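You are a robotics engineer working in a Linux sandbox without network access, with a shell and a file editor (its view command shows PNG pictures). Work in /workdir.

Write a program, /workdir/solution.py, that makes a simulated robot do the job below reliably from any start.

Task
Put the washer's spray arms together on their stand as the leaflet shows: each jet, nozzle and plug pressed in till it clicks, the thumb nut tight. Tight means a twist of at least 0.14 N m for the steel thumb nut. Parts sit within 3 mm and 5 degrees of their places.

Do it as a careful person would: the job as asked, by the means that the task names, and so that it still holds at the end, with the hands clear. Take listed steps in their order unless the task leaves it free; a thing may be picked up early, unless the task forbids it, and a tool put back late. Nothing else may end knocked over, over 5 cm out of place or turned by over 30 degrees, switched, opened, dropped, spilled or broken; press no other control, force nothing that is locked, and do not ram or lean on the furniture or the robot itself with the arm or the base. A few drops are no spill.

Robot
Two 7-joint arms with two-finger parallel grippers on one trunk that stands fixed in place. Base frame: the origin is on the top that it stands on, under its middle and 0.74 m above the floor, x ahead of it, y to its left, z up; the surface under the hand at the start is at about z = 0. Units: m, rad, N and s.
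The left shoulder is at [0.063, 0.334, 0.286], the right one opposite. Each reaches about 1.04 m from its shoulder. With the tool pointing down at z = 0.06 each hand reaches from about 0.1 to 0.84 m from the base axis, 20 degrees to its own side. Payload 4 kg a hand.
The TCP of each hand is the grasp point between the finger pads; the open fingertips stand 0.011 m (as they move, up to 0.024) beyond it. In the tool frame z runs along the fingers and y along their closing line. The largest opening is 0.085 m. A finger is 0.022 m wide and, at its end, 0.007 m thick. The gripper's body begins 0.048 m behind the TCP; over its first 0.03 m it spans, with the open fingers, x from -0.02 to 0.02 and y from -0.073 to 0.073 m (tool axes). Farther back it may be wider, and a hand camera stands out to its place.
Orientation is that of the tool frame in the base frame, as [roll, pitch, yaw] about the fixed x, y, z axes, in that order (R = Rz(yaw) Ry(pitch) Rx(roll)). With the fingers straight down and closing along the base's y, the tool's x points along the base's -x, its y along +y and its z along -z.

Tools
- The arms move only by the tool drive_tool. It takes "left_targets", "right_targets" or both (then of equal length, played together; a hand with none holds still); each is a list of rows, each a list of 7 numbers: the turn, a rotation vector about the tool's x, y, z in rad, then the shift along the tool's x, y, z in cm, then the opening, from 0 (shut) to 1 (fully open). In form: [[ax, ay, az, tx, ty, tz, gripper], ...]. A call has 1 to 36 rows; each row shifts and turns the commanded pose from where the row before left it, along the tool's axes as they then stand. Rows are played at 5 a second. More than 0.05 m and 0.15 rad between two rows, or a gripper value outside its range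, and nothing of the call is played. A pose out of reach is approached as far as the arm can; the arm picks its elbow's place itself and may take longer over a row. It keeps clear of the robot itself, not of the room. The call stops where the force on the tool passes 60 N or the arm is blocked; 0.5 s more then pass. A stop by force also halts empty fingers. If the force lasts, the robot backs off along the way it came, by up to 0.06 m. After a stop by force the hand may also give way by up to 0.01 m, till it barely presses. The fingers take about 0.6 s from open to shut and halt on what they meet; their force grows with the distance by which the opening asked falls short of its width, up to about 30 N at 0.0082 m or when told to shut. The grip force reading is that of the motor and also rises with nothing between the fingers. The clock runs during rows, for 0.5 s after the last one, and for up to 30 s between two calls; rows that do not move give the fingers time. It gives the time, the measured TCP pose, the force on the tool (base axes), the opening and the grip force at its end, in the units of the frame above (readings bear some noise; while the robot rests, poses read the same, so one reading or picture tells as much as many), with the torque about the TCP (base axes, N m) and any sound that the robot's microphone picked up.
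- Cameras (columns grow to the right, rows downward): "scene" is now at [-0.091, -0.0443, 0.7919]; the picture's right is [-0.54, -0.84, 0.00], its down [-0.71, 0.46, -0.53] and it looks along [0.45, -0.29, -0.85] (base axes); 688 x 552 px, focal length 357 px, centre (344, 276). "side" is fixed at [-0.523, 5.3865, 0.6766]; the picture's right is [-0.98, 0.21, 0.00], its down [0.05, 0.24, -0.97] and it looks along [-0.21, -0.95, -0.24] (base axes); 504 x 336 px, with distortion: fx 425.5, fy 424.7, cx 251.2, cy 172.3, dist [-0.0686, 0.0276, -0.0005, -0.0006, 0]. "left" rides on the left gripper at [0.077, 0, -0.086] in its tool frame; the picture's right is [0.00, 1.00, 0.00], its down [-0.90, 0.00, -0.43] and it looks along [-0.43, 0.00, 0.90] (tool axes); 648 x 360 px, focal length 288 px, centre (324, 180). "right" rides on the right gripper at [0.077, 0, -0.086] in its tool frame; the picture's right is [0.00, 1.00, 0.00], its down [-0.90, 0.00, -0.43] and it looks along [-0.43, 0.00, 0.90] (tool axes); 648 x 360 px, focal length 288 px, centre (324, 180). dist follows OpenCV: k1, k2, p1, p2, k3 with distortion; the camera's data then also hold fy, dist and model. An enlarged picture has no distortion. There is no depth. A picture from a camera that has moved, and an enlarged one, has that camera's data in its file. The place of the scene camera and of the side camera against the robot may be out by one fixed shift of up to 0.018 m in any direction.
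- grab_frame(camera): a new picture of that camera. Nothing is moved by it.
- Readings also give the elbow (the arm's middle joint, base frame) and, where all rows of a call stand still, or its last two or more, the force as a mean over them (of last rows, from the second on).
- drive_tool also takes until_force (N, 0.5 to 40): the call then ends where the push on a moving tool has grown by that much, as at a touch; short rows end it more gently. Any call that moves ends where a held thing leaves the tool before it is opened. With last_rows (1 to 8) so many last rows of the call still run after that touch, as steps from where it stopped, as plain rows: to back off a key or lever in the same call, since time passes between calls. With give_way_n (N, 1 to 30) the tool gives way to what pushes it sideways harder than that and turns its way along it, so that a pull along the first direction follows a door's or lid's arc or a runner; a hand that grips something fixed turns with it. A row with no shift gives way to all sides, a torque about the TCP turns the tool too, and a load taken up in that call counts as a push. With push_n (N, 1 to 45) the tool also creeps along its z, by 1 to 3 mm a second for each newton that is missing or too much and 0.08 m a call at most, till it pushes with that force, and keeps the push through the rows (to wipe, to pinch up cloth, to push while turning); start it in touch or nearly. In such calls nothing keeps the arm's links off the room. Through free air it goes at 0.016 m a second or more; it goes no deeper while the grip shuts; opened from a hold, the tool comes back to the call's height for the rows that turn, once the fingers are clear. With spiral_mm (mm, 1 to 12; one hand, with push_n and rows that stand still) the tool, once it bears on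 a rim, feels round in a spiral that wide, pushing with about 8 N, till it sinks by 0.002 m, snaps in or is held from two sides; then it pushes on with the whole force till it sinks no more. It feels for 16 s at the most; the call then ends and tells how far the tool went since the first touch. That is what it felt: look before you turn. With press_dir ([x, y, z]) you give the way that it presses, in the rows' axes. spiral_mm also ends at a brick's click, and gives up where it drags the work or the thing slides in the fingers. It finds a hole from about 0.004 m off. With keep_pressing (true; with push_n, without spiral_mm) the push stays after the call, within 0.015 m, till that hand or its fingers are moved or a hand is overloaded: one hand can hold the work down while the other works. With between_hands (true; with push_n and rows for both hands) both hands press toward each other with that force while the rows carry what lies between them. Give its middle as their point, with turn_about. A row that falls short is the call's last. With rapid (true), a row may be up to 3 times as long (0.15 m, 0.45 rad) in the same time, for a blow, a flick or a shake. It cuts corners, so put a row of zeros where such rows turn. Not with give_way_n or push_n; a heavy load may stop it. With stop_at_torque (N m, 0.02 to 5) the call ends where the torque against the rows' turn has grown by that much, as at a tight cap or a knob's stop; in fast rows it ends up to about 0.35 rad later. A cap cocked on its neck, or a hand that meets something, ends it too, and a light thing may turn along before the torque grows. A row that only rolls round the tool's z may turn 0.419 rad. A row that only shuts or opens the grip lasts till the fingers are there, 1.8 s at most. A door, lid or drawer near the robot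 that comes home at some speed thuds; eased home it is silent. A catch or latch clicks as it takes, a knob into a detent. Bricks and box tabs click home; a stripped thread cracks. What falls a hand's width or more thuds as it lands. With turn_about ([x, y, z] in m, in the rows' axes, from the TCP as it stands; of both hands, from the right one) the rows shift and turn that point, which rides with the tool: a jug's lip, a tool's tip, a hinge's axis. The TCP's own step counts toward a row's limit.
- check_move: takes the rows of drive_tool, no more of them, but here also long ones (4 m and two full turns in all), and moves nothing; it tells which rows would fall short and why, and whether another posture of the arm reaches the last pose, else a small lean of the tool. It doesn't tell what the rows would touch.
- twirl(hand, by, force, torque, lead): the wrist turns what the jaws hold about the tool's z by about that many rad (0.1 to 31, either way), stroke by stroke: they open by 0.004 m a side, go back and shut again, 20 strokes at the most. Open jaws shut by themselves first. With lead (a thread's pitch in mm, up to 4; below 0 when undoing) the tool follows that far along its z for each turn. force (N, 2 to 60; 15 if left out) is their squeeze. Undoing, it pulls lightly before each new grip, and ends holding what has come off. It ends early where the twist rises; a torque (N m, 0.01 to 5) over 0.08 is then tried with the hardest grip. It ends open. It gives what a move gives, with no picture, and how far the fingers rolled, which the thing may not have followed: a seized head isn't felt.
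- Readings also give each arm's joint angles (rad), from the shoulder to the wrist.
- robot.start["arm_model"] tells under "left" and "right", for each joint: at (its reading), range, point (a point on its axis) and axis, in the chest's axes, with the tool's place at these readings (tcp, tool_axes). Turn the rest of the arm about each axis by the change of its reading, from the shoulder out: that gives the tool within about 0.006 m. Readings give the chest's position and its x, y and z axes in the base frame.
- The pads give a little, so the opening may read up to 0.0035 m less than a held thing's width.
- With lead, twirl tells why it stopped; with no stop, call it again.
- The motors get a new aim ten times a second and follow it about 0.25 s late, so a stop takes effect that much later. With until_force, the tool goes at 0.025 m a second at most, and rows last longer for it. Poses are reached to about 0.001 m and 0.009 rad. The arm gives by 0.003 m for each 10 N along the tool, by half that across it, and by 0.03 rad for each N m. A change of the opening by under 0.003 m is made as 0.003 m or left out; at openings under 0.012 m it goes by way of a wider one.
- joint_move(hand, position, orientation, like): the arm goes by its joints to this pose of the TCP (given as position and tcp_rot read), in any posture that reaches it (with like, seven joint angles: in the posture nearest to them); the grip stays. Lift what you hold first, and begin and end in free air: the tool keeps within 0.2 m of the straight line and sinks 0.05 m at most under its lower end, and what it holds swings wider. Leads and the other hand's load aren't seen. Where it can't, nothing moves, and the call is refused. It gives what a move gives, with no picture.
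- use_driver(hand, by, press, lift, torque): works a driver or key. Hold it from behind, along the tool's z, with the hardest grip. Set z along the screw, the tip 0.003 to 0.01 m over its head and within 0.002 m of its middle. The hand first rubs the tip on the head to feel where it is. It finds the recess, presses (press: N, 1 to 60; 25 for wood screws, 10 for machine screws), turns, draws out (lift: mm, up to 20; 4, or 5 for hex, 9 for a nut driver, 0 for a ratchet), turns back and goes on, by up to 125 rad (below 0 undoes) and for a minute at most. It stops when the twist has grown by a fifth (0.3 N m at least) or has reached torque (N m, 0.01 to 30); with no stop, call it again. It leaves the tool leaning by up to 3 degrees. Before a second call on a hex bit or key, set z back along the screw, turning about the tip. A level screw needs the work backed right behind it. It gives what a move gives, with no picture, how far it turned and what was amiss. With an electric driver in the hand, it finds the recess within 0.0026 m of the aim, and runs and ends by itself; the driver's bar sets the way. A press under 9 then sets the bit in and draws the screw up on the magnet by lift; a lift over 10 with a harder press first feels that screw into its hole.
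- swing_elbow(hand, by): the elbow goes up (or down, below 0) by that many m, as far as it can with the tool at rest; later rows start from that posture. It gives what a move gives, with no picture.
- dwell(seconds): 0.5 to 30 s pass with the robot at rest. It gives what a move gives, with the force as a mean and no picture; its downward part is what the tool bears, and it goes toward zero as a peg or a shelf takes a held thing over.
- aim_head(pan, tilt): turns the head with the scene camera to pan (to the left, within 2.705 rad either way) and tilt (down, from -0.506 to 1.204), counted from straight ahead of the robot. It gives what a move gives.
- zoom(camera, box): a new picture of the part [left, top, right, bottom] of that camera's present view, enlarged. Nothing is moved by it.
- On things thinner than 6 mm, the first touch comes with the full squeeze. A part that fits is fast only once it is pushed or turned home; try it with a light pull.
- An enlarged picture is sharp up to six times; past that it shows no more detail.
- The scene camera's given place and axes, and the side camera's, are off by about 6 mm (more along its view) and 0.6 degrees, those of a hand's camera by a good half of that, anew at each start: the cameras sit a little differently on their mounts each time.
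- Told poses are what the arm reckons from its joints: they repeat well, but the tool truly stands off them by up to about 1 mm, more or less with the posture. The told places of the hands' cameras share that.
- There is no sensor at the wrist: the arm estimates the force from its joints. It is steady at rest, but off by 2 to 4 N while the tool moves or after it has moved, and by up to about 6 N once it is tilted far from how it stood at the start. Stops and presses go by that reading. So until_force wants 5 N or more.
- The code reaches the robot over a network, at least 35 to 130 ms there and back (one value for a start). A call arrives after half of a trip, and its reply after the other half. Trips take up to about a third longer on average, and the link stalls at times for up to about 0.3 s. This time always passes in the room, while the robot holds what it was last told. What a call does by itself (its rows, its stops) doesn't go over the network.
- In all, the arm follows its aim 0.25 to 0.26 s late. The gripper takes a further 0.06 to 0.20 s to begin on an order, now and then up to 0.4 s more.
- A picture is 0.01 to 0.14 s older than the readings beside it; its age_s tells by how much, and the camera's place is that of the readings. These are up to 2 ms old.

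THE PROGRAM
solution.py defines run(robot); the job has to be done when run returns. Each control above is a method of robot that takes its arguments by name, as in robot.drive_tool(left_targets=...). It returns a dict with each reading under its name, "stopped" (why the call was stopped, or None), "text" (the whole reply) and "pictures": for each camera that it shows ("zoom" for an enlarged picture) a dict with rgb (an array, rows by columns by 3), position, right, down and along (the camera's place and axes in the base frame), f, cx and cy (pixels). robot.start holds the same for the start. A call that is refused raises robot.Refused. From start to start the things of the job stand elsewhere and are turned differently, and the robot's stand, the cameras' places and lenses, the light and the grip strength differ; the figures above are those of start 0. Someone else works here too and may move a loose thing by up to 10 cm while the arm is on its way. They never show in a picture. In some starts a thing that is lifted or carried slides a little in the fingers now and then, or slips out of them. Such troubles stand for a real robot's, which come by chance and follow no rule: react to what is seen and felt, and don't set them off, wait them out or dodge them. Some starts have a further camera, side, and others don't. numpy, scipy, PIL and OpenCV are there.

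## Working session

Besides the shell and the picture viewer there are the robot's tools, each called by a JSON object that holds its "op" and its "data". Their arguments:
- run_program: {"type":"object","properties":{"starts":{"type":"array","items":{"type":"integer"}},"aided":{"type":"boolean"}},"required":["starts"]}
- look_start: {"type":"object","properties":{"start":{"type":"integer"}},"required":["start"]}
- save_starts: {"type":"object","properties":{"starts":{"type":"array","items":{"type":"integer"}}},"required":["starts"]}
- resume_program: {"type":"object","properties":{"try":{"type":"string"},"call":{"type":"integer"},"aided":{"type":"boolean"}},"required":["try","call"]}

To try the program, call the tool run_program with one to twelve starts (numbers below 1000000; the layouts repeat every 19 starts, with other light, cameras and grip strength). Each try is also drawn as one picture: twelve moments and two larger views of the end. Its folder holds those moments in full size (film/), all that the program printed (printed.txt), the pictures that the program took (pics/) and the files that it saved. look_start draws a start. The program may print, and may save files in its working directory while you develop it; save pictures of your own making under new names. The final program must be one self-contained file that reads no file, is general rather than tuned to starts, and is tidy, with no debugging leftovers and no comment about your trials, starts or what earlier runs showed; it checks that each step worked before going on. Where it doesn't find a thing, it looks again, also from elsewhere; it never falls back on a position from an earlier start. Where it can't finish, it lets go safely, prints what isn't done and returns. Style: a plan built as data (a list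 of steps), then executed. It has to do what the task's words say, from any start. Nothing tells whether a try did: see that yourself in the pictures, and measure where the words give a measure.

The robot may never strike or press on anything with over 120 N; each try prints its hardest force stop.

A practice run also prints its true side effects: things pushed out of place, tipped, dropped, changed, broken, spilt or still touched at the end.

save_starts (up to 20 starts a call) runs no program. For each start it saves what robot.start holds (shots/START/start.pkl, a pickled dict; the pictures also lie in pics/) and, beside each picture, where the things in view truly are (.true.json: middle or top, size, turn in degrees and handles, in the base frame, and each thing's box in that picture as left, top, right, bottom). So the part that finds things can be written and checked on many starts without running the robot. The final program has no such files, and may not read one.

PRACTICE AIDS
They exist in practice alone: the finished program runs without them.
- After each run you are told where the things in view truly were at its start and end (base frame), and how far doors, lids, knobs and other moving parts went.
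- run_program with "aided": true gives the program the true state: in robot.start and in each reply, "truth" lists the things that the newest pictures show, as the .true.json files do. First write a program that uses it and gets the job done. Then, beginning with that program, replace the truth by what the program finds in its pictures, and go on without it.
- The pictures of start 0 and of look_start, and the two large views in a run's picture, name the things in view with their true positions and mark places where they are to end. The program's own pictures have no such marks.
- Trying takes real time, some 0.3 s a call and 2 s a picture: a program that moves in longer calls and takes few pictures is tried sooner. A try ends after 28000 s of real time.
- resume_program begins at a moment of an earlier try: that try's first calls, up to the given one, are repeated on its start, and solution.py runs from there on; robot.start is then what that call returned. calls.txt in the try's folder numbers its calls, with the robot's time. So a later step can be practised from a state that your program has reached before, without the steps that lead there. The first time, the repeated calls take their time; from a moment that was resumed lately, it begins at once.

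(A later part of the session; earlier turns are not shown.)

```bash
cd /workdir; wc -l src/*; ls runs | tail -8; ls dev
```

```text
    14 src/00_head.py
   120 src/10_geometry.py
   111 src/20_view.py
   104 src/30_solids.py
   106 src/32_shapes.py
   119 src/34_fit.py
   137 src/40_robot_model.py
   112 src/42_router.py
   167 src/50_parts.py
   115 src/52_bench.py
   209 src/54_detect.py
   303 src/60_arm.py
   146 src/62_grasps.py
   118 src/70_scout.py
   270 src/72_planner.py
    77 src/74_gauges.py
   485 src/80_fitter.py
   118 src/90_plan.py
  2831 total
048_start1025
048_start1041
048_start1049
048_start20
049_start1015
049_start1025
049_start1041
049_start20
base0.py
base1.py
build.sh
cal0.py
cover.py
det0.py
drop.py
ed.py
env.py
fing.py
hooks.py
iktest.py
jm.py
jm2.py
layouts.py
meas.py
mock.py
mockpatch.py
mocks.sh
mont.py
near.py
noise.py
partfit.py
phys1.py
phys2.py
phys3.py
phys4.py
physbase.py
refused.py
short.py
show.sh
slips.py
standfit.py
stats.py
stop.py
survey_exp.py
t1.py
tri.py
```

```bash
cd /workdir; cat src/80_fitter.py
```

```text
# ---------------------------------------------------------------- handling the parts

TOUCH, PRESS, HOLD_DOWN = 8.0, 26.0, 5.0
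CATCH = 2000.0  # what a peg's catch resists with, in N for each m of depth
NUT_TORQUE, NUT_PITCH = 0.25, 1.25
HOME = 0.0035  # how high over its seat a picture may show a part that is home


class Fitter:
    """Takes parts, lays them down, and fits them."""

    def __init__(self, bench, arms, scout):
        self.bench, self.arms, self.scout = bench, arms, scout
        self.shunned = []
        self.placed = None
        self.clicks_before = self.misses = 0

    def planner(self, extra=()):
        return Planner(self.bench, self.arms, self.shunned, list(extra) + solids_of(filter(None, [self.placed])))

    @property
    def holder(self):
        return next((arm for arm in self.arms if arm.held), None)

    def arrive(self, move, opening):
        """Go to a move's hover; a move to which there is no way is shunned from then on."""
        arrived = move.arm.travel(move.hover, opening, solids_of(filter(None, [self.placed])))
        arrived = arrived and (move.brace is None or self.hold_down(move)) and move.arm.can_slide(move.pose)
        if not arrived:
            self.shunned += [move] * 3
        return arrived

    def approach(self, move, opening=None):
        move.arm.take_turn()
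        return self.arrive(move, opening)

    def reach(self, choose, what):
        """Go to the hover of the best move to which there is a way."""
        for _ in range(8):
            move = choose()
            if move is None:
                break
            if self.approach(move, None if move.arm.held else move.opening):
                return move
        raise Setback(f"there is no way to {what}")

    def hold_down(self, move):
        """Have the other hand bear on the work for a move whose arm is at its hover. Tells whether it does."""
        helper = move.arm.other
        if helper.post:
            return True
        touches = itertools.islice(self.planner().bracings(move), 5)
        touch = next((touch for touch in touches if self.arrive(touch, 0.0)), None)
        if touch is None:
            return False
        helper.post = touch.pose
        helper.move([touch.pose.raised(0.004), touch.pose.raised(0.002)])
        for sunk, load in helper.bear_down(touch.pose.into(move.brace), lambda gone, load: np.zeros(3), 0.0):
            if load > HOLD_DOWN or sunk > 0.009:
                break
        if load <= HOLD_DOWN:
            raise Setback("the spray arm is not felt where it is to be held down")
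        return True

    def let_up(self):
        """Lift the hand that holds the work down."""
        for arm in self.arms:
            if arm.post:
                above, arm.post = arm.post.raised(0.024), None
                arm.slide(above, 0.015)

    # taking and laying down

    def fetch(self, choose, what):
        """Go to the part that `choose` names, look at it closely, and take it once the picture bears it out;
        one that is partly hidden from close by counts as borne out once a second look round has shown it there."""
        bench, fresh, refound, looker = self.bench, [], [], None
        for _ in range(10):
            move = choose()
            if move is None:
                break
            arm, thing, before = move.arm, move.thing, list(bench.loose)
            is_confirmed = thing in fresh and arm is looker and arm.pose.is_near(move.hover, 0.02, 0.45)
            if not self.approach(move, move.opening):
                continue
            if not is_confirmed:
                self.scout.take_in([arm.look_at(thing.points, 0.03)], thing.kind, None if thing in refound else thing)
            elif move.grasp:
                return self.grip(move)
            else:
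                self.sweep(move)
            fresh, looker = [one for one in bench.loose if one not in before] + refound, arm
            count = sum(one.kind is thing.kind for one in before)
            if len(bench.of_kind(thing.kind)) < count:
                self.scout.search(thing.kind, count, thing.middle)
                refound = [one for one in bench.loose if np.linalg.norm(one.middle - thing.middle) < 0.005]
                self.shunned += [move] * len(refound)
        raise Setback(f"there is no way to take {what}")

    def sweep(self, move):
        arm = move.arm
        if arm.feel(move.pose, TOUCH) > 0.004:
            self.give_up(move, f"the fingers met something by the {move.thing.kind.name}")
        self.bench.loose.remove(move.thing)
        arm.feel(move.pose.shifted(move.way), TOUCH)
        arm.slide(move.pose, 0.015)
        arm.slide(move.hover)

    def grip(self, move):
        arm, name = move.arm, move.thing.kind.name
        if arm.feel(move.pose, TOUCH) > 0.004:
            self.give_up(move, f"the fingers met something by the {name}")
        arm.set_grip(0.0)
        if not -0.0045 < arm.width - move.grasp.width < 0.003:
            arm.set_grip(move.opening)
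            self.give_up(move, f"the fingers did not close on the {name}")
        arm.held, arm.opening = held_by(move), move.grasp.width
        self.bench.loose.remove(move.thing)
        if not self.draw_off(arm):
            arm.lift(0.03 * unit(move.hover.p - move.pose.p))
        return arm

    def draw_off(self, arm):
        """Lift a held part clear of the spindle. Tells whether it was on it."""
        part = Thing(arm.held.kind, arm.pose * arm.held.pose)
        is_threaded = self.bench.is_on_spindle(part)
        if is_threaded:
            arm.slide(arm.pose.raised(max(0.015, SPINDLE_TOP + 0.02 - part.foot)), 0.015)
        return is_threaded

    def give_up(self, move, reason):
        self.shunned.append(move)
        move.arm.slide(move.hover)
        raise Setback(reason)

    def lay_down(self, arm, berths):
        """Lay the held part down at a berth; a little aslant, if it has so swivelled that there is no other way."""
        def choose():
            planner, holds = self.planner(), (swivelled(arm.held, arm.opening, pitch) for pitch in (0.0, 0.3, -0.3))
            moves = (planner.best(planner.layings(arm, held, arm.opening, berths, arm.pose)) for held in holds)
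            return next(filter(None, moves), None)

        move = self.reach(choose, f"lay down the {arm.held.kind.name}")
        arm.feel(move.pose, TOUCH)
        arm.held = None
        self.bench.loose.append(move.thing)
        arm.set_grip(move.opening)
        arm.slide(move.hover)

    def take(self, seat):
        """Get a part for a seat into a hand that can fit it; by way of the table where it lies awkwardly.
        One that has fallen on a spray arm comes first."""
        bench, kind = self.bench, seat.kind

        @functools.lru_cache(maxsize=1)
        def berths():
            return self.planner().berths(seat, self.holder.pose.p if self.holder else bench.of_kind(kind)[0].middle)

        def best_for(things):
            planner = self.planner()
            direct = planner.direct_pick(things, seat)
            least = min((cost for cost in planner.seat_costs.values() if cost is not None), default=0.0)
            if not things or direct and direct.cost < least + (4.0 if kind.form == "bar" else 2.6):
                return direct
            return (planner.shifting_pick(things, berths()) or direct) if direct else planner.way_out(things, berths())

        def choose():
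            on_stand = [thing for thing in bench.of_kind(kind) if thing.foot > FLANGE_TOP]
            return best_for(on_stand) or best_for(bench.of_kind(kind))

        for _ in range(4):
            if choose() is None:
                self.shunned = []
                self.scout.search(kind, len(bench.of_kind(kind)) + 1)
            if not bench.of_kind(kind):
                raise Setback(f"no {kind.name} is to be seen")
            arm, planner = self.fetch(choose, f"the {kind.name}"), self.planner()
            if planner.best(planner.seatings(arm, arm.held, arm.opening, seat)):
                return arm
            self.lay_down(arm, berths())
        raise Setback(f"the {kind.name} cannot be held so that it fits")

    # fitting

    def sight(self, arm, seat):
        """Take a picture of the held part and its seat, and note how the part lies in the fingers.
        Gives the view and the seat's pose in it, which is None unless both showed well."""
        mouth = seat.pose.p + UP * (0.0 if seat.kind.form == "peg" else seat_hover(seat) - 0.04)
        view = arm.look_at(np.vstack([arm.pose.out(arm.held.points), mouth]), 0.009)
        hold = measure_hold(arm, view)
        if hold.support > 0.3:
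            arm.held = Thing(seat.kind, hold.pose)
        view.screen = arm.screen()
        shown = measure_seat(self.bench, view, seat)
        if seat.kind.form == "peg":
            rim = measure_hole(self.bench, view, Thing(seat.kind, arm.pose * arm.held.pose), shown.pose)
            shown = rim if rim.support > 0.7 and rim.seen > 0.12 else shown
        return view, shown.pose if hold.support > 0.3 and shown.support > 0.25 else None

    def line_up(self, arm, seat):
        """Bring the held part over its seat, till a picture of both shows it there. Gives the move that is left."""
        kind, error, shown = seat.kind, Pose(), None
        for _ in range(8):
            planner = self.planner()
            move = planner.best(planner.seatings(arm, arm.held, arm.opening, seat))
            if move is None:
                break
            move = move._replace(pose=error * move.pose, hover=error * move.hover)
            is_lined_up = shown and arm.pose.is_near(move.hover, 0.002, 0.02 if kind.form == "bar" else 0.05)
            if not self.approach(move):
                continue
            if is_lined_up:
                return move
            shown = self.sight(arm, seat)[1]
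            if shown:
                turned = about_z(wrap(shown.yaw - seat.pose.yaw) * (kind.form == "bar"))
                error = Pose(shown.p, turned) * Pose(-seat.pose.p)
            else:
                self.shunned.append(move)
        raise Setback(f"the {kind.name} could not be lined up")

    def push_course(self, seat, depth, straighten=0.0):
        """Where the head of a peg that is `depth` in its hole has to go sideways under a push: onto the hole's axis,
        and outward as the wash arm tips over its saddle."""
        outward = (seat.pose.p - self.bench.stand.p) * LEVEL
        distance, _, saddle_height = np.array(SADDLES[0][:3]) / 1000
        lever, height = np.linalg.norm(outward) - distance - SADDLE_HALF, seat.pose.p[2] + 0.019 - saddle_height

        def course(gone, load):
            dip = gone - max(min(load / CATCH, 0.7 * seat.kind.stem) - depth, 0.0) - 0.0004
            tilt = np.clip(dip / lever, 0.0, 0.09) if lever > 0.015 else 0.0
            return straighten * min(load / 6, 1.0) + tilt * height * unit(outward)

        return course

    def sound(self, arm, seat):
        """With the held peg's tip resting on the spray arm, a picture leaves no doubt about its distance.
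        Gives the tool's pose that has the tip in the hole's mouth, or None."""
        with arm.under_load():
            view, shown = self.sight(arm, seat)
            tool = arm.pose
        if shown is None:
            return None
        tip = (tool * arm.held.pose).out((0.0, 0.0, -seat.kind.stem))
        on_arm = view.on_plane(view.pixels(tip), shown.p[2])
        arm.held = Thing(seat.kind, arm.held.pose.shifted(tool.R.T @ (on_arm - tip)))
        return tool.shifted(shown.p - on_arm) if np.linalg.norm(shown.p - on_arm) < 0.008 else None

    def insert(self, arm, move, seat):
        """Set the held peg down on its hole's rim to find the way in, and push it in till it sticks.
        Gives its height over the seat, or None."""
        kind, gap = seat.kind, 0.0015
        mouth = move.hover.shifted(0.0035 * unit(move.hover.R[:, 1] * LEVEL) - HOVER_GAP * UP)
        for attempt in range(4):
            arm.move([arm.pose.at_height(mouth.p[2] + gap + 0.002), mouth.raised(gap + 0.002), mouth.raised(gap)])
            for sunk, load in arm.bear_down(arm.held.middle, self.push_course(seat, 0.0), 0.0):
                is_on_rim = load > 3.5 and sunk - gap < (0.0005 if attempt else 0.004)
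                if is_on_rim or load > 11.5 or sunk - gap > 0.009 or self.clicks > self.clicks_before:
                    break
            if not is_on_rim:
                depth = self.depth_in_hole(arm, sunk - gap)
                return kind.stem - min(depth, load / CATCH) if depth > 0.002 else None
            mouth = self.sound(arm, seat)
            if mouth is None:
                break
        return None

    def depth_in_hole(self, arm, sunk):
        """How deep the held peg is in, from how far the tool has sunk and how far it has given way in the fingers."""
        held = arm.held
        with arm.under_load():
            hold = measure_hold(arm, arm.look_at(arm.pose.out(held.points), 0.009), solids_of(self.bench.fitted))
        if hold.support < 0.5:
            return sunk
        arm.held, tip = Thing(held.kind, hold.pose), -held.kind.stem * UP
        is_upright = (arm.pose * hold.pose).R[2, 2] > 0.935
        return (sunk - arm.pose.R[2] @ (hold.pose.out(tip) - held.pose.out(tip))) * is_upright

    def thread(self, arm, move, seat):
        """Lower the held part on the spindle, till it is so low that it may be let go. Gives its height, or None."""
        kind = seat.kind
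        for offset in (0.0, 0.0016, -0.0016):
            aside = offset * heading(yaw_and_lean(move.pose)[0])
            arm.slide(arm.pose.at_height(move.hover.p[2] - 0.012))
            arm.slide(move.hover.shifted(aside - 0.015 * UP))
            for _ in range(1 if kind is NUT else 2):
                arm.feel(move.pose.shifted(aside * (kind is NUT)), TOUCH, 0.002 if kind is NUT else 0.005)
                height = seat_hover(seat) + arm.measured().p[2] + arm.drift[2] - move.hover.p[2]
                if height < (0.0065 if kind.form == "bar" else 0.0098 if kind is NUT else 0.0115):
                    return height
        return None

    def put(self, arm, seat):
        """Leave the held part in its hole or on the spindle."""
        kind, self.clicks_before = seat.kind, self.clicks
        move = self.line_up(arm, seat)
        height = (self.insert if kind.form == "peg" else self.thread)(arm, move, seat)
        if height is None:
            arm.slide(arm.pose.at_height(move.hover.p[2]))
            self.shunned.append(move)
            raise Setback(f"the {kind.name} does not go in")
        self.placed, arm.held = Thing(kind, seat.pose.raised(max(height, 0.0))), None
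        arm.set_grip(move.opening)
        arm.slide(arm.pose.at_height(move.hover.p[2] + 0.012 * (kind.form == "peg")))

    def gauge(self, arm, seat):
        """Look at the placed part; gives its pose as it shows, the seat's, and how high it stands over its seat.
        It counts as lost once it has not shown from three sides."""
        kind = seat.kind
        most = kind.stem + 0.002 if kind.form == "peg" else 0.016
        view = arm.look_at(np.vstack([seat.points, seat.points + most * UP]), 0.018)
        result, shown, height = measure_seated(self.bench, view, seat, most)
        if result.support * min(1.0, result.seen / 0.3) > 0.35:
            self.placed, self.misses = Thing(kind, seat.pose.raised(max(height, 0.0))), 0
            return result.pose, shown, height
        toppled = kind.form == "peg" and measure_toppled(view, seat)
        if toppled and toppled.support > 0.45:
            self.pull_out(Thing(kind, toppled.pose), seat)
            raise Setback(f"the {kind.name} has keeled over")
        self.shun_view(arm)
        self.misses += 1
        if self.misses == 3:
            self.placed, self.misses, self.shunned = None, 0, []
            self.let_up()
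            self.scout.search(kind, len(self.bench.of_kind(kind)) + 1, seat.pose.p)
        raise Setback(f"the {kind.name} does not show in its place")

    def shun_view(self, arm):
        """See to it that the next look is taken from another side."""
        self.shunned += [Move(0.0, arm, Pose(arm.pose.p, about_z(angle) @ arm.pose.R).raised(-0.015), None, 0.0)
                         for angle in np.linspace(-0.5, 0.5, 7)]

    def pull_out(self, thing, seat):
        """Take back a part that sits askew in its hole or on the spindle; till it is held, it counts as placed."""
        placed, self.placed = self.placed, None
        self.bench.loose.append(thing)
        try:
            berths = self.planner().berths(seat, seat.pose.p)
            self.grip(self.reach(lambda: self.planner().shifting_pick([thing], berths), f"take out the {seat.kind.name}"))
        finally:
            if thing in self.bench.loose:
                self.bench.loose.remove(thing)
                self.placed = placed

    def press(self, seat):
        """Press the placed peg with the shut fingers till it clicks; where it binds, rock it under the load.
        Tells whether it has clicked and feels home."""
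        def choose():
            planner = self.planner()
            return planner.best(planner.presses(self.placed, seat))

        move, crown = self.reach(choose, f"press the {seat.kind.name}"), (0.0, 0.0, seat.kind.height)
        arm, planned, has_clicked = move.arm, self.placed.pose.out(crown), self.clicks > self.clicks_before
        peg, shown, height = self.gauge(arm, seat)
        straighten = np.clip((shown.p - peg.out(crown)) * LEVEL, -0.002, 0.002)
        touch = move.pose.shifted(peg.out(crown) - planned).raised(-0.002)
        arm.move([touch.raised(0.005), touch.raised(0.003)])
        course = self.push_course(seat, seat.kind.stem - height, straighten)
        tip = move.pose.into(planned + 0.002 * UP)
        for sunk, load in arm.bear_down(tip, course, 0.6):
            is_done = load > 7 if has_clicked else self.clicks > self.clicks_before
            if is_done or load > PRESS or sunk > height + 0.013:
                break
        pressed = arm.pose
        for radius in (0.0015, 0.003, 0.0045):
            if self.clicks == self.clicks_before and load > PRESS:
                arm.move([pressed.shifted(radius * heading(angle)) for angle in YAWS[::2]] + [pressed])
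        felt = arm.measured().out(tip)[2] + arm.drift[2] - shown.out(crown)[2]
        arm.slide(touch.raised(0.026), 0.015)
        return self.clicks > self.clicks_before and felt < 0.0025

    def twirl(self, arm, place, by):
        """Turn the nut for some strokes, with the tool set upright at a place."""
        arm.slide(Pose(place, tool_axes(yaw_and_lean(arm.pose)[0])), 0.015)
        reply = arm.call("twirl", hand=arm.side, by=by, force=20.0, torque=NUT_TORQUE * (1 if by > 0 else 3),
                         lead=math.copysign(NUT_PITCH, by))
        arm.resume()
        arm.grip = arm.opening = arm.width
        return reply

    def tighten(self, seat):
        """Turn the placed nut till it goes no further under the torque. Tells whether it is then home."""
        move = self.reach(lambda: self.planner().best(self.planner().turnings(seat)), "turn the thumb nut")
        arm, is_tight = move.arm, False
        place = move.pose.p + (self.gauge(arm, seat)[1].p - seat.pose.p) * LEVEL
        for _ in range(8):
            reply = self.twirl(arm, place, 31.0)
            is_tight = "torque asked" in (reply["stopped"] or "") and reply.get("fingers rolled", 0.0) < 1.5
            if is_tight:
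                break
        arm.slide(arm.pose.at_height(move.hover.p[2]))
        if self.gauge(arm, seat)[-1] < HOME:
            return is_tight
        self.undo(arm, place, seat)
        return False

    def undo(self, arm, place, seat):
        """Turn back a nut that has stuck on its way down, and take it off."""
        for _ in range(4):
            self.twirl(arm, place + 0.004 * UP, -31.0)
            if arm.width < 2 * NUT.radius + 0.003:
                self.placed, arm.grip = None, 0.0
                arm.held = Thing(NUT, Pose((0.0, 0.0, fingertip(arm.width)), TOOL_DOWN))
                break
        arm.slide(arm.pose.at_height(place[2] + 0.04), 0.015)

    def check(self, seat, arm):
        """Tell from a slanting view whether the placed part is home on the spindle. It is taken back once it has
        shown too high from three sides."""
        def choose():
            planner = self.planner()
            return planner.best(planner.viewings(seat))

        for _ in range(3):
            if arm is None or unit(arm.pose.out(arm.mount.p) - seat.middle)[2] > 0.95:
                arm = self.reach(choose, f"see the {seat.kind.name}").arm
            pose, _, height = self.gauge(arm, seat)
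            if height < HOME:
                return True
            self.shun_view(arm)
            arm = None
        self.pull_out(Thing(seat.kind, pose), seat)
        return False

    @property
    def clicks(self):
        return sum(arm.clicks for arm in self.arms)

    def fit_part(self, seat):
        kind, arm = seat.kind, None
        self.recover(seat, is_due=True)
        try:
            if self.placed is None:
                arm = self.take(seat)
                self.put(arm, seat)
            is_home = self.press(seat) if kind.form == "peg" else self.tighten(seat) if kind is NUT else self.check(seat, arm)
        finally:
            self.let_up()
        if not is_home:
            raise Setback(f"the {kind.name} is not home")
        self.placed, self.shunned = None, []
        self.bench.fitted.append(seat)

    def recover(self, seat, is_due=False):
        """Empty the hands after a setback. A part that was due and was lost by its seat may have dropped onto it."""
        arm = self.holder
        if arm is None:
            return
        part = Thing(arm.held.kind, arm.pose * arm.held.pose)
        arm.set_grip(0.0)
        if arm.width > 0.003:
            if not self.draw_off(arm):
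                arm.slide(arm.pose.raised(0.015), 0.015)
            self.lay_down(arm, self.planner().berths(Thing(part.kind, seat.pose), part.middle))
            return
        print(f"the {part.kind.name} has slipped from the fingers")
        arm.held, arm.opening = None, 0.0
        if is_due and np.linalg.norm((part.pose.p - seat.pose.p) * LEVEL) < 0.012:
            self.placed = seat
        else:
            self.scout.search(part.kind, len(self.bench.of_kind(part.kind)) + 1, part.middle)

    def let_go(self, seat):
        """Empty the hands for good: at a berth, or else on whatever lies below."""
        try:
            self.recover(seat)
        except Setback:
            arm = self.holder
            if arm is not None:
                arm.feel(arm.pose.at_height(0.0), TOUCH)
                arm.held = None
                arm.set_grip(arm.opening + 0.01)
                arm.slide(arm.pose.raised(0.04))

    def free(self, seat, future):
        """Move away the parts for a seat that the solids yet to come would shut in."""
        def shut_in():
            return self.planner(future).shut_in(seat.kind)

        self.recover(seat)
        for _ in self.bench.of_kind(seat.kind):
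            if shut_in():
                berths = self.planner(future).berths(seat, shut_in()[0].middle)
                arm = self.fetch(lambda: self.planner().way_out(shut_in(), berths), f"the {seat.kind.name}")
                self.lay_down(arm, berths)
```

```bash
cd /workdir; cat src/72_planner.py src/62_grasps.py
```

```text
# ---------------------------------------------------------------- choosing arms, grasps and poses

HOVER_GAP = 0.008
DROP = 0.012  # how high over the table a part may be let go
SWEEP_LEANS = (0.0, 0.15, -0.15, 0.4, -0.4, 0.6, -0.6, -0.72, 0.8, 1.0, 1.15)
ROUNDABOUT = 20.0  # the cost of a berth from which a part has to be moved once more

# The tool goes straight from `hover` to `pose` with the fingers at `opening`; from the hover its camera sees `watch`.
# It then takes the thing by a grasp, or else sweeps it along a way. The other hand has to bear on the point `brace`.
Move = namedtuple("Move", "cost arm pose hover opening watch thing grasp way brace", defaults=((), *[None] * 4))


def seat_hover(seat):
    """How high over its seat a part is held to be lined up."""
    return seat.kind.stem + HOVER_GAP if seat.kind.form == "peg" else SPINDLE_TOP + 0.02 - seat.pose.p[2]


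def held_by(move):
    """The thing that a move takes, in the tool's frame; a plain ring's upper end is the one toward the hand."""
    kind, pose = move.thing.kind, move.pose.inverse() * move.grasp.lie
    is_upside_down = kind in (RING, SLEEVE, BUSH) and pose.R[2, 2] > 0
    return Thing(kind, pose * Pose((0.0, 0.0, kind.height), about_y(math.pi)) if is_upside_down else pose)


def manner(move):
    """A key that is the same for all moves after which an arm holds a part alike."""
    held = held_by(move)
    return move.arm, *np.round(20 * held.axis), *np.round(500 * held.pose.p)


class Planner:
    """Ranks the moves that are possible on the bench as it is known now, with the other arm at home or on post."""

    def __init__(self, bench, arms, shunned, extra=()):
        self.bench, self.shunned, self.extra = bench, shunned, list(extra)
        self.arms = [arm for arm in arms if arm.is_calibrated and arm.post is None]
        self.feet = [arm.foot for arm in arms]
        self.obstacles = {arm: arm.obstacles(arm.other.resting_body(), extra) for arm in arms}
        self.seat_costs = {}

    def journey(self, arm, pose):
        distance, angle = arm.pose.apart(pose)
        return 0.6 * min(distance, 0.3) + 0.25 * min(angle, 0.6) + 0.05 * angle + 0.4 * (not arm.other.is_parked)

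    def strain(self, move, obstacles=None):
        """What a move costs by its nearness to things and to the joints' ends; None if it cannot be made."""
        arm, (for_hand, for_links) = move.arm, obstacles or self.obstacles[move.arm]
        ease = arm.ease(move.pose, for_links)
        if ease < 0.06 or hand_gap(move.pose, move.opening, for_hand) < 0.0003:
            return None
        ease, gap = min(ease, arm.ease(move.hover, for_links)), 0.005
        if ease < 0.06 or len(move.watch) and for_hand.hide(move.hover.out(arm.mount.p), move.watch).any():
            return None
        lifted = move.pose.shifted(0.005 * unit(move.hover.p - move.pose.p))
        for pose in [lifted] + straight(lifted, move.hover, 0.012):
            gap = min(gap, hand_gap(pose, move.opening, for_hand))
            if gap < 0.0003:
                return None
        failures = sum(one.arm is arm and one.pose.is_near(move.pose, 0.02, 0.1) for one in self.shunned)
        return 3 * max(0.0, 0.4 - ease) + 200 * (0.005 - gap) + 1.5 * failures if failures < 3 else None

    def ranked(self, moves, strain=None):
        """The possible ones of the moves, the cheapest first; each is examined only when it may be next."""
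        waiting = []
        for number, move in enumerate(sorted(moves, key=lambda move: move.cost)):
            while waiting and waiting[0][0] <= move.cost:
                yield heapq.heappop(waiting)[-1]
            extra = (strain or self.strain)(move)
            if extra is not None:
                heapq.heappush(waiting, (move.cost + extra, number, move._replace(cost=move.cost + extra)))
        yield from (entry[-1] for entry in sorted(waiting))

    def best(self, moves, strain=None):
        return next((move for move in self.ranked(moves, strain)
                     if move.brace is None or move.arm.other.post or any(self.bracings(move))), None)

    # fitting

    def brace(self, seat):
        """Where the light rinse arm has to be held down, if a push on the seat would tip it over its saddle."""
        outward, saddle = (seat.pose.p - self.bench.stand.p) * LEVEL, SADDLES[1][0] / 1000
        if seat.kind is NOZZLE and np.linalg.norm(outward) > saddle:
            return seat.pose.p - outward - saddle * unit(outward)
        return None

    def seatings(self, arm, held, width, seat, from_here=True):
        """Moves that bring a held part to its seat. A peg that is already in the hand may go in a little aslant."""
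        kind, tool, tip = seat.kind, held.pose.inverse(), Pose(-seat.kind.stem * UP)
        if held.axis[2] > (-0.98 if kind is NUT else -0.5):
            return
        turns = (0.0, math.pi) if kind.form == "bar" else YAWS - yaw_and_lean(tool)[0] - seat.pose.yaw
        slants = (0.0, 0.07, -0.07) if kind.form == "peg" and from_here else (0.0,)
        watch = seat.pose.out([0.004 * heading(a) + 0.0015 * UP for a in YAWS[::6]]) if kind.form == "peg" else ()
        for angle, slant in itertools.product(turns, slants):
            goal = seat.pose * flat_pose(0, 0, angle) * tip * Pose(R=turn(slant * tool.R[:, 1])) * tip.inverse()
            pose, short = placing(held, width, goal.raised(0.25 * kind.stem), seat.pose.p[2])
            if short < (0.75 * kind.stem - 0.003 if kind.form == "peg" else 0.004):
                hover = (goal * tool).raised(seat_hover(seat))
                cost = self.journey(arm, hover) + 30 * abs(slant) if from_here else 0.0
                yield Move(cost, arm, pose, hover, width + 0.007, watch, brace=self.brace(seat))

    def seat_cost(self, move, seat):
        """What it costs to fit a part that was taken by this move; None if that cannot be done."""
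        key = manner(move)
        if key not in self.seat_costs:
            best = self.best(self.seatings(move.arm, held_by(move), move.grasp.width, seat, from_here=False))
            self.seat_costs[key] = best and best.cost
        return self.seat_costs[key]

    def touches(self, arms, point):
        """Moves that set the shut fingers just over a point."""
        for arm, yaw, lean in itertools.product(arms, YAWS, (0.0, 0.35, -0.35, 0.7, -0.7)):
            axes = tool_axes(yaw, lean)
            tip = (-np.sign(lean) * (PAD_HALF_WIDTH - 0.001), 0.0, fingertip(0.0))
            pose = Pose(point + 0.002 * UP - axes @ tip, axes)
            hover = pose.raised(0.024)
            yield Move(self.journey(arm, hover) + 1.5 * abs(lean), arm, pose, hover, 0.0)

    def presses(self, peg, seat):
        """Moves that set the shut fingers on the head of a peg that stands in its hole."""
        top = peg.pose.out((0.0, 0.0, peg.kind.height))
        return [move._replace(watch=[top + 0.002 * UP], brace=self.brace(seat)) for move in self.touches(self.arms, top)]

    def bracings(self, move):
        """The moves by which the other hand can bear on the work during a move, the cheapest first."""
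        worker = [solid for pose in (move.hover, move.pose) for solid in move.arm.body(pose, move.opening)]
        obstacles = move.arm.other.obstacles(moved(worker, Pose(), 0.015), self.extra)
        return self.ranked(self.touches([move.arm.other], move.brace), lambda touch: self.strain(touch, obstacles))

    def turnings(self, seat):
        """Moves that set the open fingers round the nut."""
        width = 2 * seat.kind.radius
        for arm, yaw in itertools.product(self.arms, YAWS):
            pose = Pose(seat.pose.p, tool_axes(yaw)).raised(0.004 + fingertip(width))
            yield Move(self.journey(arm, pose), arm, pose, pose.raised(0.036), width + 0.014)

    def viewings(self, seat):
        """Moves from which a camera shows a seat on the spindle."""
        for arm, yaw, lean in itertools.product(self.arms, YAWS, (-0.2, -0.4)):
            pose = Pose(seat.pose.p, tool_axes(yaw, lean)).at_height(SPINDLE_TOP + 0.04)
            watch = [seat.middle + (seat.kind.radius + 0.003) * heading(yaw)]
            yield Move(self.journey(arm, pose), arm, pose, pose, arm.opening, watch)

    # taking and laying down

    def picks(self, thing, source=all_grasps, from_here=True):
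        """Moves that take a thing by the grasps of a source."""
        watch = [(*thing.middle[:2], thing.points[:, 2].max() + 0.001)]
        rise = 0.09 if thing.kind.form == "bar" else 0.035
        for grasp in source(thing, self.bench.footing(thing)):
            hovers = [(0.0, grasp.pose.raised(rise))]
            if grasp.pose.R[2, 2] > -0.95:
                hovers.append((0.3, grasp.pose.shifted(-(rise + 0.01) * grasp.pose.R[:, 2])))
            for arm, (slanted, hover), (narrow, gap) in itertools.product(self.arms, hovers, ((0.0, 0.012), (0.3, 0.007))):
                cost = grasp.cost + slanted + narrow + (self.journey(arm, hover) if from_here else 0.0)
                yield Move(cost, arm, grasp.pose, hover, grasp.width + gap, watch, thing, grasp)

    def direct_pick(self, things, seat, from_here=True):
        """The best move that takes one of the things in such a way that it can be fitted at once."""
        def strain(move):
            costs = [self.seat_cost(move, seat)]
            costs += [self.strain(move)] if costs[0] is not None else []
            return None if None in costs else sum(costs)

        return self.best([move for thing in things for move in self.picks(thing, fitting_grasps, from_here)], strain)

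    def berths(self, seat, origin):
        """Free places on the table, each with the cost of going by it, where a part lies well to be fitted."""
        bench, kind, goal = self.bench, seat.kind, seat.pose.p
        solids = Solids(bench.solids() + self.extra + self.feet)
        spots = bench.stand.out(Chart(WORK_AREA[0] + 0.1, WORK_AREA[1] - 0.1, 0.04).points(0.0).reshape(-1, 3))
        spots = spots[solids.distances(spots).min(0) > 0.045]
        detours = np.linalg.norm(spots - origin, axis=1) + 1.3 * np.linalg.norm(spots - goal, axis=1)
        found = []
        for index in np.argsort(detours):
            for angle in YAWS[::2] if kind.form != "washer" else (0.0,):
                lying = resting(kind, spots[index], heading(angle), 0.0)
                thing = Thing(kind, lying if kind.form == "peg" else flat_pose(*spots[index, :2], angle))
                if solids.clearance(thing.points) > 0.025 and bench.holds(thing.points, 0.05).all():
                    pick = self.direct_pick([thing], seat, from_here=False)
                    found.append(((pick.cost if pick else ROUNDABOUT) + 2 * detours[index], thing))
            if sum(cost < ROUNDABOUT for cost, _ in found) > (25 if kind.form == "washer" else 90):
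                break
        return found

    def shut_in(self, kind):
        """The loose parts of a kind that lie too close to the extra solids to be taken with ease."""
        near = [thing for thing in self.bench.of_kind(kind) if Solids(self.extra).clearance(thing.points, 0, 0.1) < 0.1]
        picks = [self.best(self.picks(thing, from_here=False)) for thing in near]
        return [thing for thing, pick in zip(near, picks) if pick is None or pick.cost > 0.8]

    def layings(self, arm, held, width, berths, start, drop=DROP):
        """Moves that lay a held part down at one of the berths, letting go no more than `drop` over it."""
        for cost, berth in berths:
            if held.kind.form == "washer":
                goals = [berth.pose * flat_pose(0, 0, angle) for angle in YAWS[::3]]
            else:
                goals = rolled(held, berth.pose) if berth.is_lying else [berth.pose]
            for goal in goals:
                pose, short = placing(held, width, goal.raised(0.0003), 0.0)
                if short < drop:
                    yield Move(cost + 0.15 * start.apart(pose)[1] + 600 * short, arm, pose, pose.raised(0.03),
                               width + 0.01, (), Thing(held.kind, goal))

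    def shifting_pick(self, things, berths, source=all_grasps):
        """The best move that takes one of the things in such a way that it can be laid down at a berth; where that
        can be, right down and at a berth from which it can be fitted."""
        ranked = self.ranked(move for thing in things for move in self.picks(thing, source))
        handy = [berth for berth in berths if berth[0] < ROUNDABOUT]
        for moves, usable, drop in zip(itertools.tee(ranked, 3), (handy, handy, berths), (0.003, DROP, DROP)):
            tried = set()
            for move in moves:
                if manner(move) not in tried:
                    if self.best(self.layings(move.arm, held_by(move), move.grasp.width, usable, move.pose, drop)):
                        return move
                    tried.add(manner(move))
        return None

    def free_ways(self, thing):
        """The ways along which a thing, which this planner does not know of, may be pushed to where it can be taken."""
        solids = Solids(self.bench.solids() + self.extra + self.feet)
        body = thing.points[thing.points[:, 2] > thing.foot + 0.003]
        least = min(0.0, solids.clearance(body) - 0.001)
        for angle in YAWS[::2]:
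            for length in np.arange(0.015, 0.15, 0.015):
                after = Thing(thing.kind, thing.pose.shifted(length * heading(angle)))
                if solids.clearance(body + length * heading(angle)) < least or not self.bench.holds(after.middle):
                    break
                if length > 0.025 and solids.clearance(after.points + 0.01 * UP) > 0.008:
                    if any(self.strain(move) is not None for move in self.picks(after, from_here=False)):
                        yield (length + 0.015) * heading(angle)
                        break

    def sweeps(self, thing, ways):
        """Moves that set the shut fingers behind a thing, to push it along one of the ways; best with a flat side."""
        level, top, fingers = self.bench.level_under(thing), thing.points[:, 2].max(), hand_balls(0)[0][0]
        middle = (thing.points.min(0) + thing.points.max(0)) / 2
        for yaw, lean in itertools.product(YAWS, SWEEP_LEANS):
            over = pinch(middle, level + 0.002, yaw, lean, 0.0)
            tips = over.out(fingers)
            tips = tips[tips[:, 2] < top + 0.002]
            for way, aside in itertools.product(ways, (0.0, 0.007, -0.007)):
                along, across = unit(way), cross(UP, unit(way))
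                foremost = tips[tips @ along > (tips @ along).max() - 0.003].mean(0)
                pose = over.shifted(((thing.points @ along).min() - (tips @ along).max() - 0.004) * along
                                    + ((middle - foremost) @ across + aside) * across)
                skew = abs(math.sin(2 * (yaw - math.atan2(way[1], way[0]))))
                cost = 20 * np.linalg.norm(way) + abs(lean) + 50 * abs(aside) + 2 * skew
                for arm, hover in itertools.product(self.arms, (pose.raised(0.035), pose.shifted(-0.045 * pose.R[:, 2]))):
                    yield Move(cost + self.journey(arm, hover), arm, pose, hover, 0.0, [(*middle[:2], top + 0.001)],
                               thing, way=way)

    def freeing_sweep(self, thing):
        """The best move that pushes a thing which no grasp reaches to where one does."""
        with self.bench.without(thing):
            others = Planner(self.bench, self.arms, self.shunned, self.extra)
            ways = list(others.free_ways(thing))

        def strain(move):
            end, (for_hand, for_links) = move.pose.shifted(move.way), others.obstacles[move.arm]
            is_free = all(hand_gap(pose, 0.0, for_hand) > 0.0005 for pose in straight(move.pose, end, 0.008))
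            return self.strain(move) if is_free and move.arm.ease(end, for_links) > 0.06 else None

        return self.best(self.sweeps(thing, ways), strain)

    def way_out(self, things, berths):
        """The best move that gets one of the things out of a tight spot: a pick, or else a sweep."""
        small = [thing for thing in things if thing.kind.form != "bar"]
        return (self.shifting_pick(things, berths) or self.shifting_pick(small, berths, tight_grasps)
                or next(filter(None, map(self.freeing_sweep, small)), None))
# ---------------------------------------------------------------- ways of holding a part

FINGER_GAP = 0.0012
LEANS = (0.0, 0.27, -0.27, 0.52, -0.52, 0.66, -0.68, 0.8, 1.0)
FINE_LEANS = np.linspace(-0.75, 1.2, 27)

# `lie` is the part's pose once the fingers have closed and drawn it straight.
Grasp = namedtuple("Grasp", "cost pose width lie")


def pinch(point, floor, yaw, lean, width, by_front=False):
    """The tool's pose with the pads' lowest corner at the height `floor`, and their middle (or their front edge)
    level with a point."""
    height, slope = point[2] - floor, max(math.tan(abs(lean)), 1e-6)
    back, front = -height * slope, min(height / slope, 2 * PAD_HALF_WIDTH / math.cos(lean) - height * slope)
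    side, axes = math.copysign(1, lean), tool_axes(yaw, lean)
    corner = point - height * UP - side * (front if by_front else (back + front) / 2) * heading(yaw)
    return Pose(corner - axes @ (-side * PAD_HALF_WIDTH, 0.0, fingertip(width)), axes)


def drawn_straight(thing, point, yaw):
    """A part's pose once fingers that close on a point of it, across `yaw`, have set its axis square to their line."""
    closing = heading(yaw + math.pi / 2)
    square = thing.axis - (thing.axis @ closing) * closing
    rotation = turn(angle_between(thing.axis, square) * unit(cross(thing.axis, square)))
    return Pose(point, rotation) * Pose(-point) * thing.pose


def bar_grasps(thing, level):
    """Grasps across a spray arm, near its middle; the high ones clear the stand's plate."""
    kind, width = thing.kind, 2 * thing.kind.radius
    offsets = (0.0, 0.01, -0.01, 0.02, -0.02, 0.03, -0.03) + (0.05, -0.05, 0.08, -0.08) * (kind is RINSE_ARM)
    lie = drawn_straight(thing, thing.middle, thing.pose.yaw)
    for yaw, offset, lean, (high, floor) in itertools.product(
            (thing.pose.yaw, thing.pose.yaw + math.pi), offsets, (0.0, 0.2, -0.2, 0.4, -0.4, 0.6),
            ((0.0, 0.002), (1.0, PLATE_TOP + 0.002))):
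        under = thing.pose.at_height(level).out((offset, 0.0, 0.0))
        pose = pinch(under + (0.65 * kind.height + high * 0.002) * UP, under[2] + floor, yaw, lean, width)
        yield Grasp((45 if kind is WASH_ARM else 20) * abs(offset) + 1.2 * abs(lean) + high, pose, width, lie)


def upright_grasps(thing, level, leans):
    kind, width = thing.kind, 2 * thing.kind.radius
    floor = level + max(0.0015, kind.height - 0.012)
    point = np.array([*thing.middle[:2], (floor + 2 * (level + kind.height)) / 3])
    for yaw in YAWS:
        lie = drawn_straight(thing, thing.middle, yaw)
        yield from (Grasp(abs(lean), pinch(point, floor, yaw, lean, width), width, lie) for lean in leans)


def axis_point(thing, level, z):
    """A point on the axis of a thing that lies on its side at a level."""
    point = thing.pose.out((0.0, 0.0, z))
    return point if thing.is_askew else np.array([*point[:2], level + thing.kind.radius])


def lying_grasps(thing, level, leans):
    """Grasps across the barrel, also a little askew, and from end to end."""
    kind, width, centre = thing.kind, 2 * thing.kind.radius, axis_point(thing, level, thing.kind.barrel / 2)
    stemward, floor = math.atan2(-thing.axis[1], -thing.axis[0]), max(level + FINGER_GAP, centre[2] - 0.55 * kind.height)
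    for side, skew, lean in itertools.product((0.0, math.pi), (0.0, 0.2, -0.2, 0.38, -0.38), leans):
        yaw = stemward + side + skew
        yield Grasp(0.8 * abs(lean) + 3 * abs(skew), pinch(centre, floor, yaw, lean, width), width,
                    drawn_straight(thing, centre, yaw))
    length = kind.height + kind.stem
    for side, lean in itertools.product((math.pi / 2, -math.pi / 2), leans) if abs(thing.axis[2]) < 0.2 else ():
        pose = pinch(axis_point(thing, level, kind.height - length / 2), floor, stemward + side, lean, length)
        yield Grasp(0.7 + 0.8 * abs(lean), pose, length, thing.pose)


def corner_grasps(thing, level, leans):
    """Grasps of a lying thing from corner to corner."""
    stemward = math.atan2(-thing.axis[1], -thing.axis[0])
    for side, skew in itertools.product((math.pi / 2, -math.pi / 2), (0.26, -0.26, 0.52, -0.52, 0.79, -0.79)):
        yaw = stemward + side + skew
        reach = thing.points @ heading(yaw + math.pi / 2)
        middle, width = thing.points[[reach.argmin(), reach.argmax()]].mean(0), np.ptp(reach) - 0.001
        for lean in leans:
            pose = pinch(np.array([*middle[:2], level + thing.kind.radius]), level + FINGER_GAP, yaw, lean, width)
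            yield Grasp(1.2 + 0.8 * abs(lean), pose, width, thing.pose)


def head_grasps(thing, level):
    """Grasps of a lying peg from behind its head, which leave the stem standing out."""
    kind, width, stemward = thing.kind, 2 * thing.kind.radius, math.atan2(-thing.axis[1], -thing.axis[0])
    for cost, lean in ((0.0, 0.9), (0.25, 1.02), (0.5, 0.78)):
        overhang = (2 * PAD_HALF_WIDTH * math.sin(lean) + FINGER_GAP - kind.radius) / math.tan(lean)
        front = axis_point(thing, level, float(np.clip(overhang + 0.0065 - kind.stem, 0.0042, 0.0056)))
        pose = pinch(front, level + FINGER_GAP, stemward, lean, width, by_front=True)
        yield Grasp(cost, pose, width, thing.pose)


def fitting_grasps(thing, level):
    """The grasps after which a part can be fitted."""
    if thing.kind.form == "bar":
        return bar_grasps(thing, level)
    if thing.kind.form == "peg":
        return head_grasps(thing, level) if abs(thing.axis[2]) < 0.2 else ()
    return () if thing.is_lying else upright_grasps(thing, level, (0.0,) if thing.kind is NUT else LEANS)


def all_grasps(thing, level):
    if thing.kind.form == "bar":
        return bar_grasps(thing, level)
    if thing.is_lying:
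        return itertools.chain(lying_grasps(thing, level, LEANS), fitting_grasps(thing, level))
    return upright_grasps(thing, level, LEANS)


def tight_grasps(thing, level):
    """Grasps for a small thing in a tight spot: in finer steps, and also with the edge of the pads."""
    sources = (lying_grasps, corner_grasps) if thing.is_lying else (upright_grasps,)
    for grasp in itertools.chain(*(source(thing, level, FINE_LEANS) for source in sources)):
        yaw, lean = yaw_and_lean(grasp.pose)
        for shift in (0.0, 0.004, -0.004, 0.0075, -0.0075) if abs(lean) < 0.35 else (0.0,):
            yield Grasp(grasp.cost + 100 * abs(shift), grasp.pose.shifted(shift * heading(yaw)), grasp.width, grasp.lie)


def finger_foot(pose, width):
    """The height of the pads' lowest corner."""
    return min(pose.out((x, y, fingertip(width)))[2] for x in (-PAD_HALF_WIDTH, PAD_HALF_WIDTH)
               for y in (-width / 2, width / 2))


def placing(held, width, goal, level):
    """The tool's pose that brings a held part to a goal, or as close over it as keeps the fingers above a level;
    and by how much that falls short."""
    pose = goal * held.pose.inverse()
    short = max(0.0, level + 0.0009 - finger_foot(pose, width))
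    return pose.raised(short), short


def swivelled(held, width, pitch, roll=0.0):
    """A held part after it has turned between the pads: about their closing line, and to one side."""
    pads = Pose((0.0, 0.0, fingertip(width) - 0.008))
    aside = turn(roll * unit(cross(held.axis, (0.0, 1.0, 0.0))))
    return Thing(held.kind, pads * Pose(R=about_y(pitch) @ aside) * pads.inverse() * held.pose)


def rolled(held, pose):
    """A lying part's pose, rolled about its axis so that the fingers that hold it point down as far as they can;
    for one that is held by its ends, also with the fingers leaning."""
    fingers, down = held.pose.R[2], -pose.R[2]
    upright = math.atan2(down[1], down[0]) - math.atan2(fingers[1], fingers[0])
    leans = (0.0, 0.3, -0.3, 0.6, -0.6) if abs(held.axis[1]) > 0.7 else (0.0,)
    return [pose * flat_pose(0, 0, upright + lean) for lean in leans]
```

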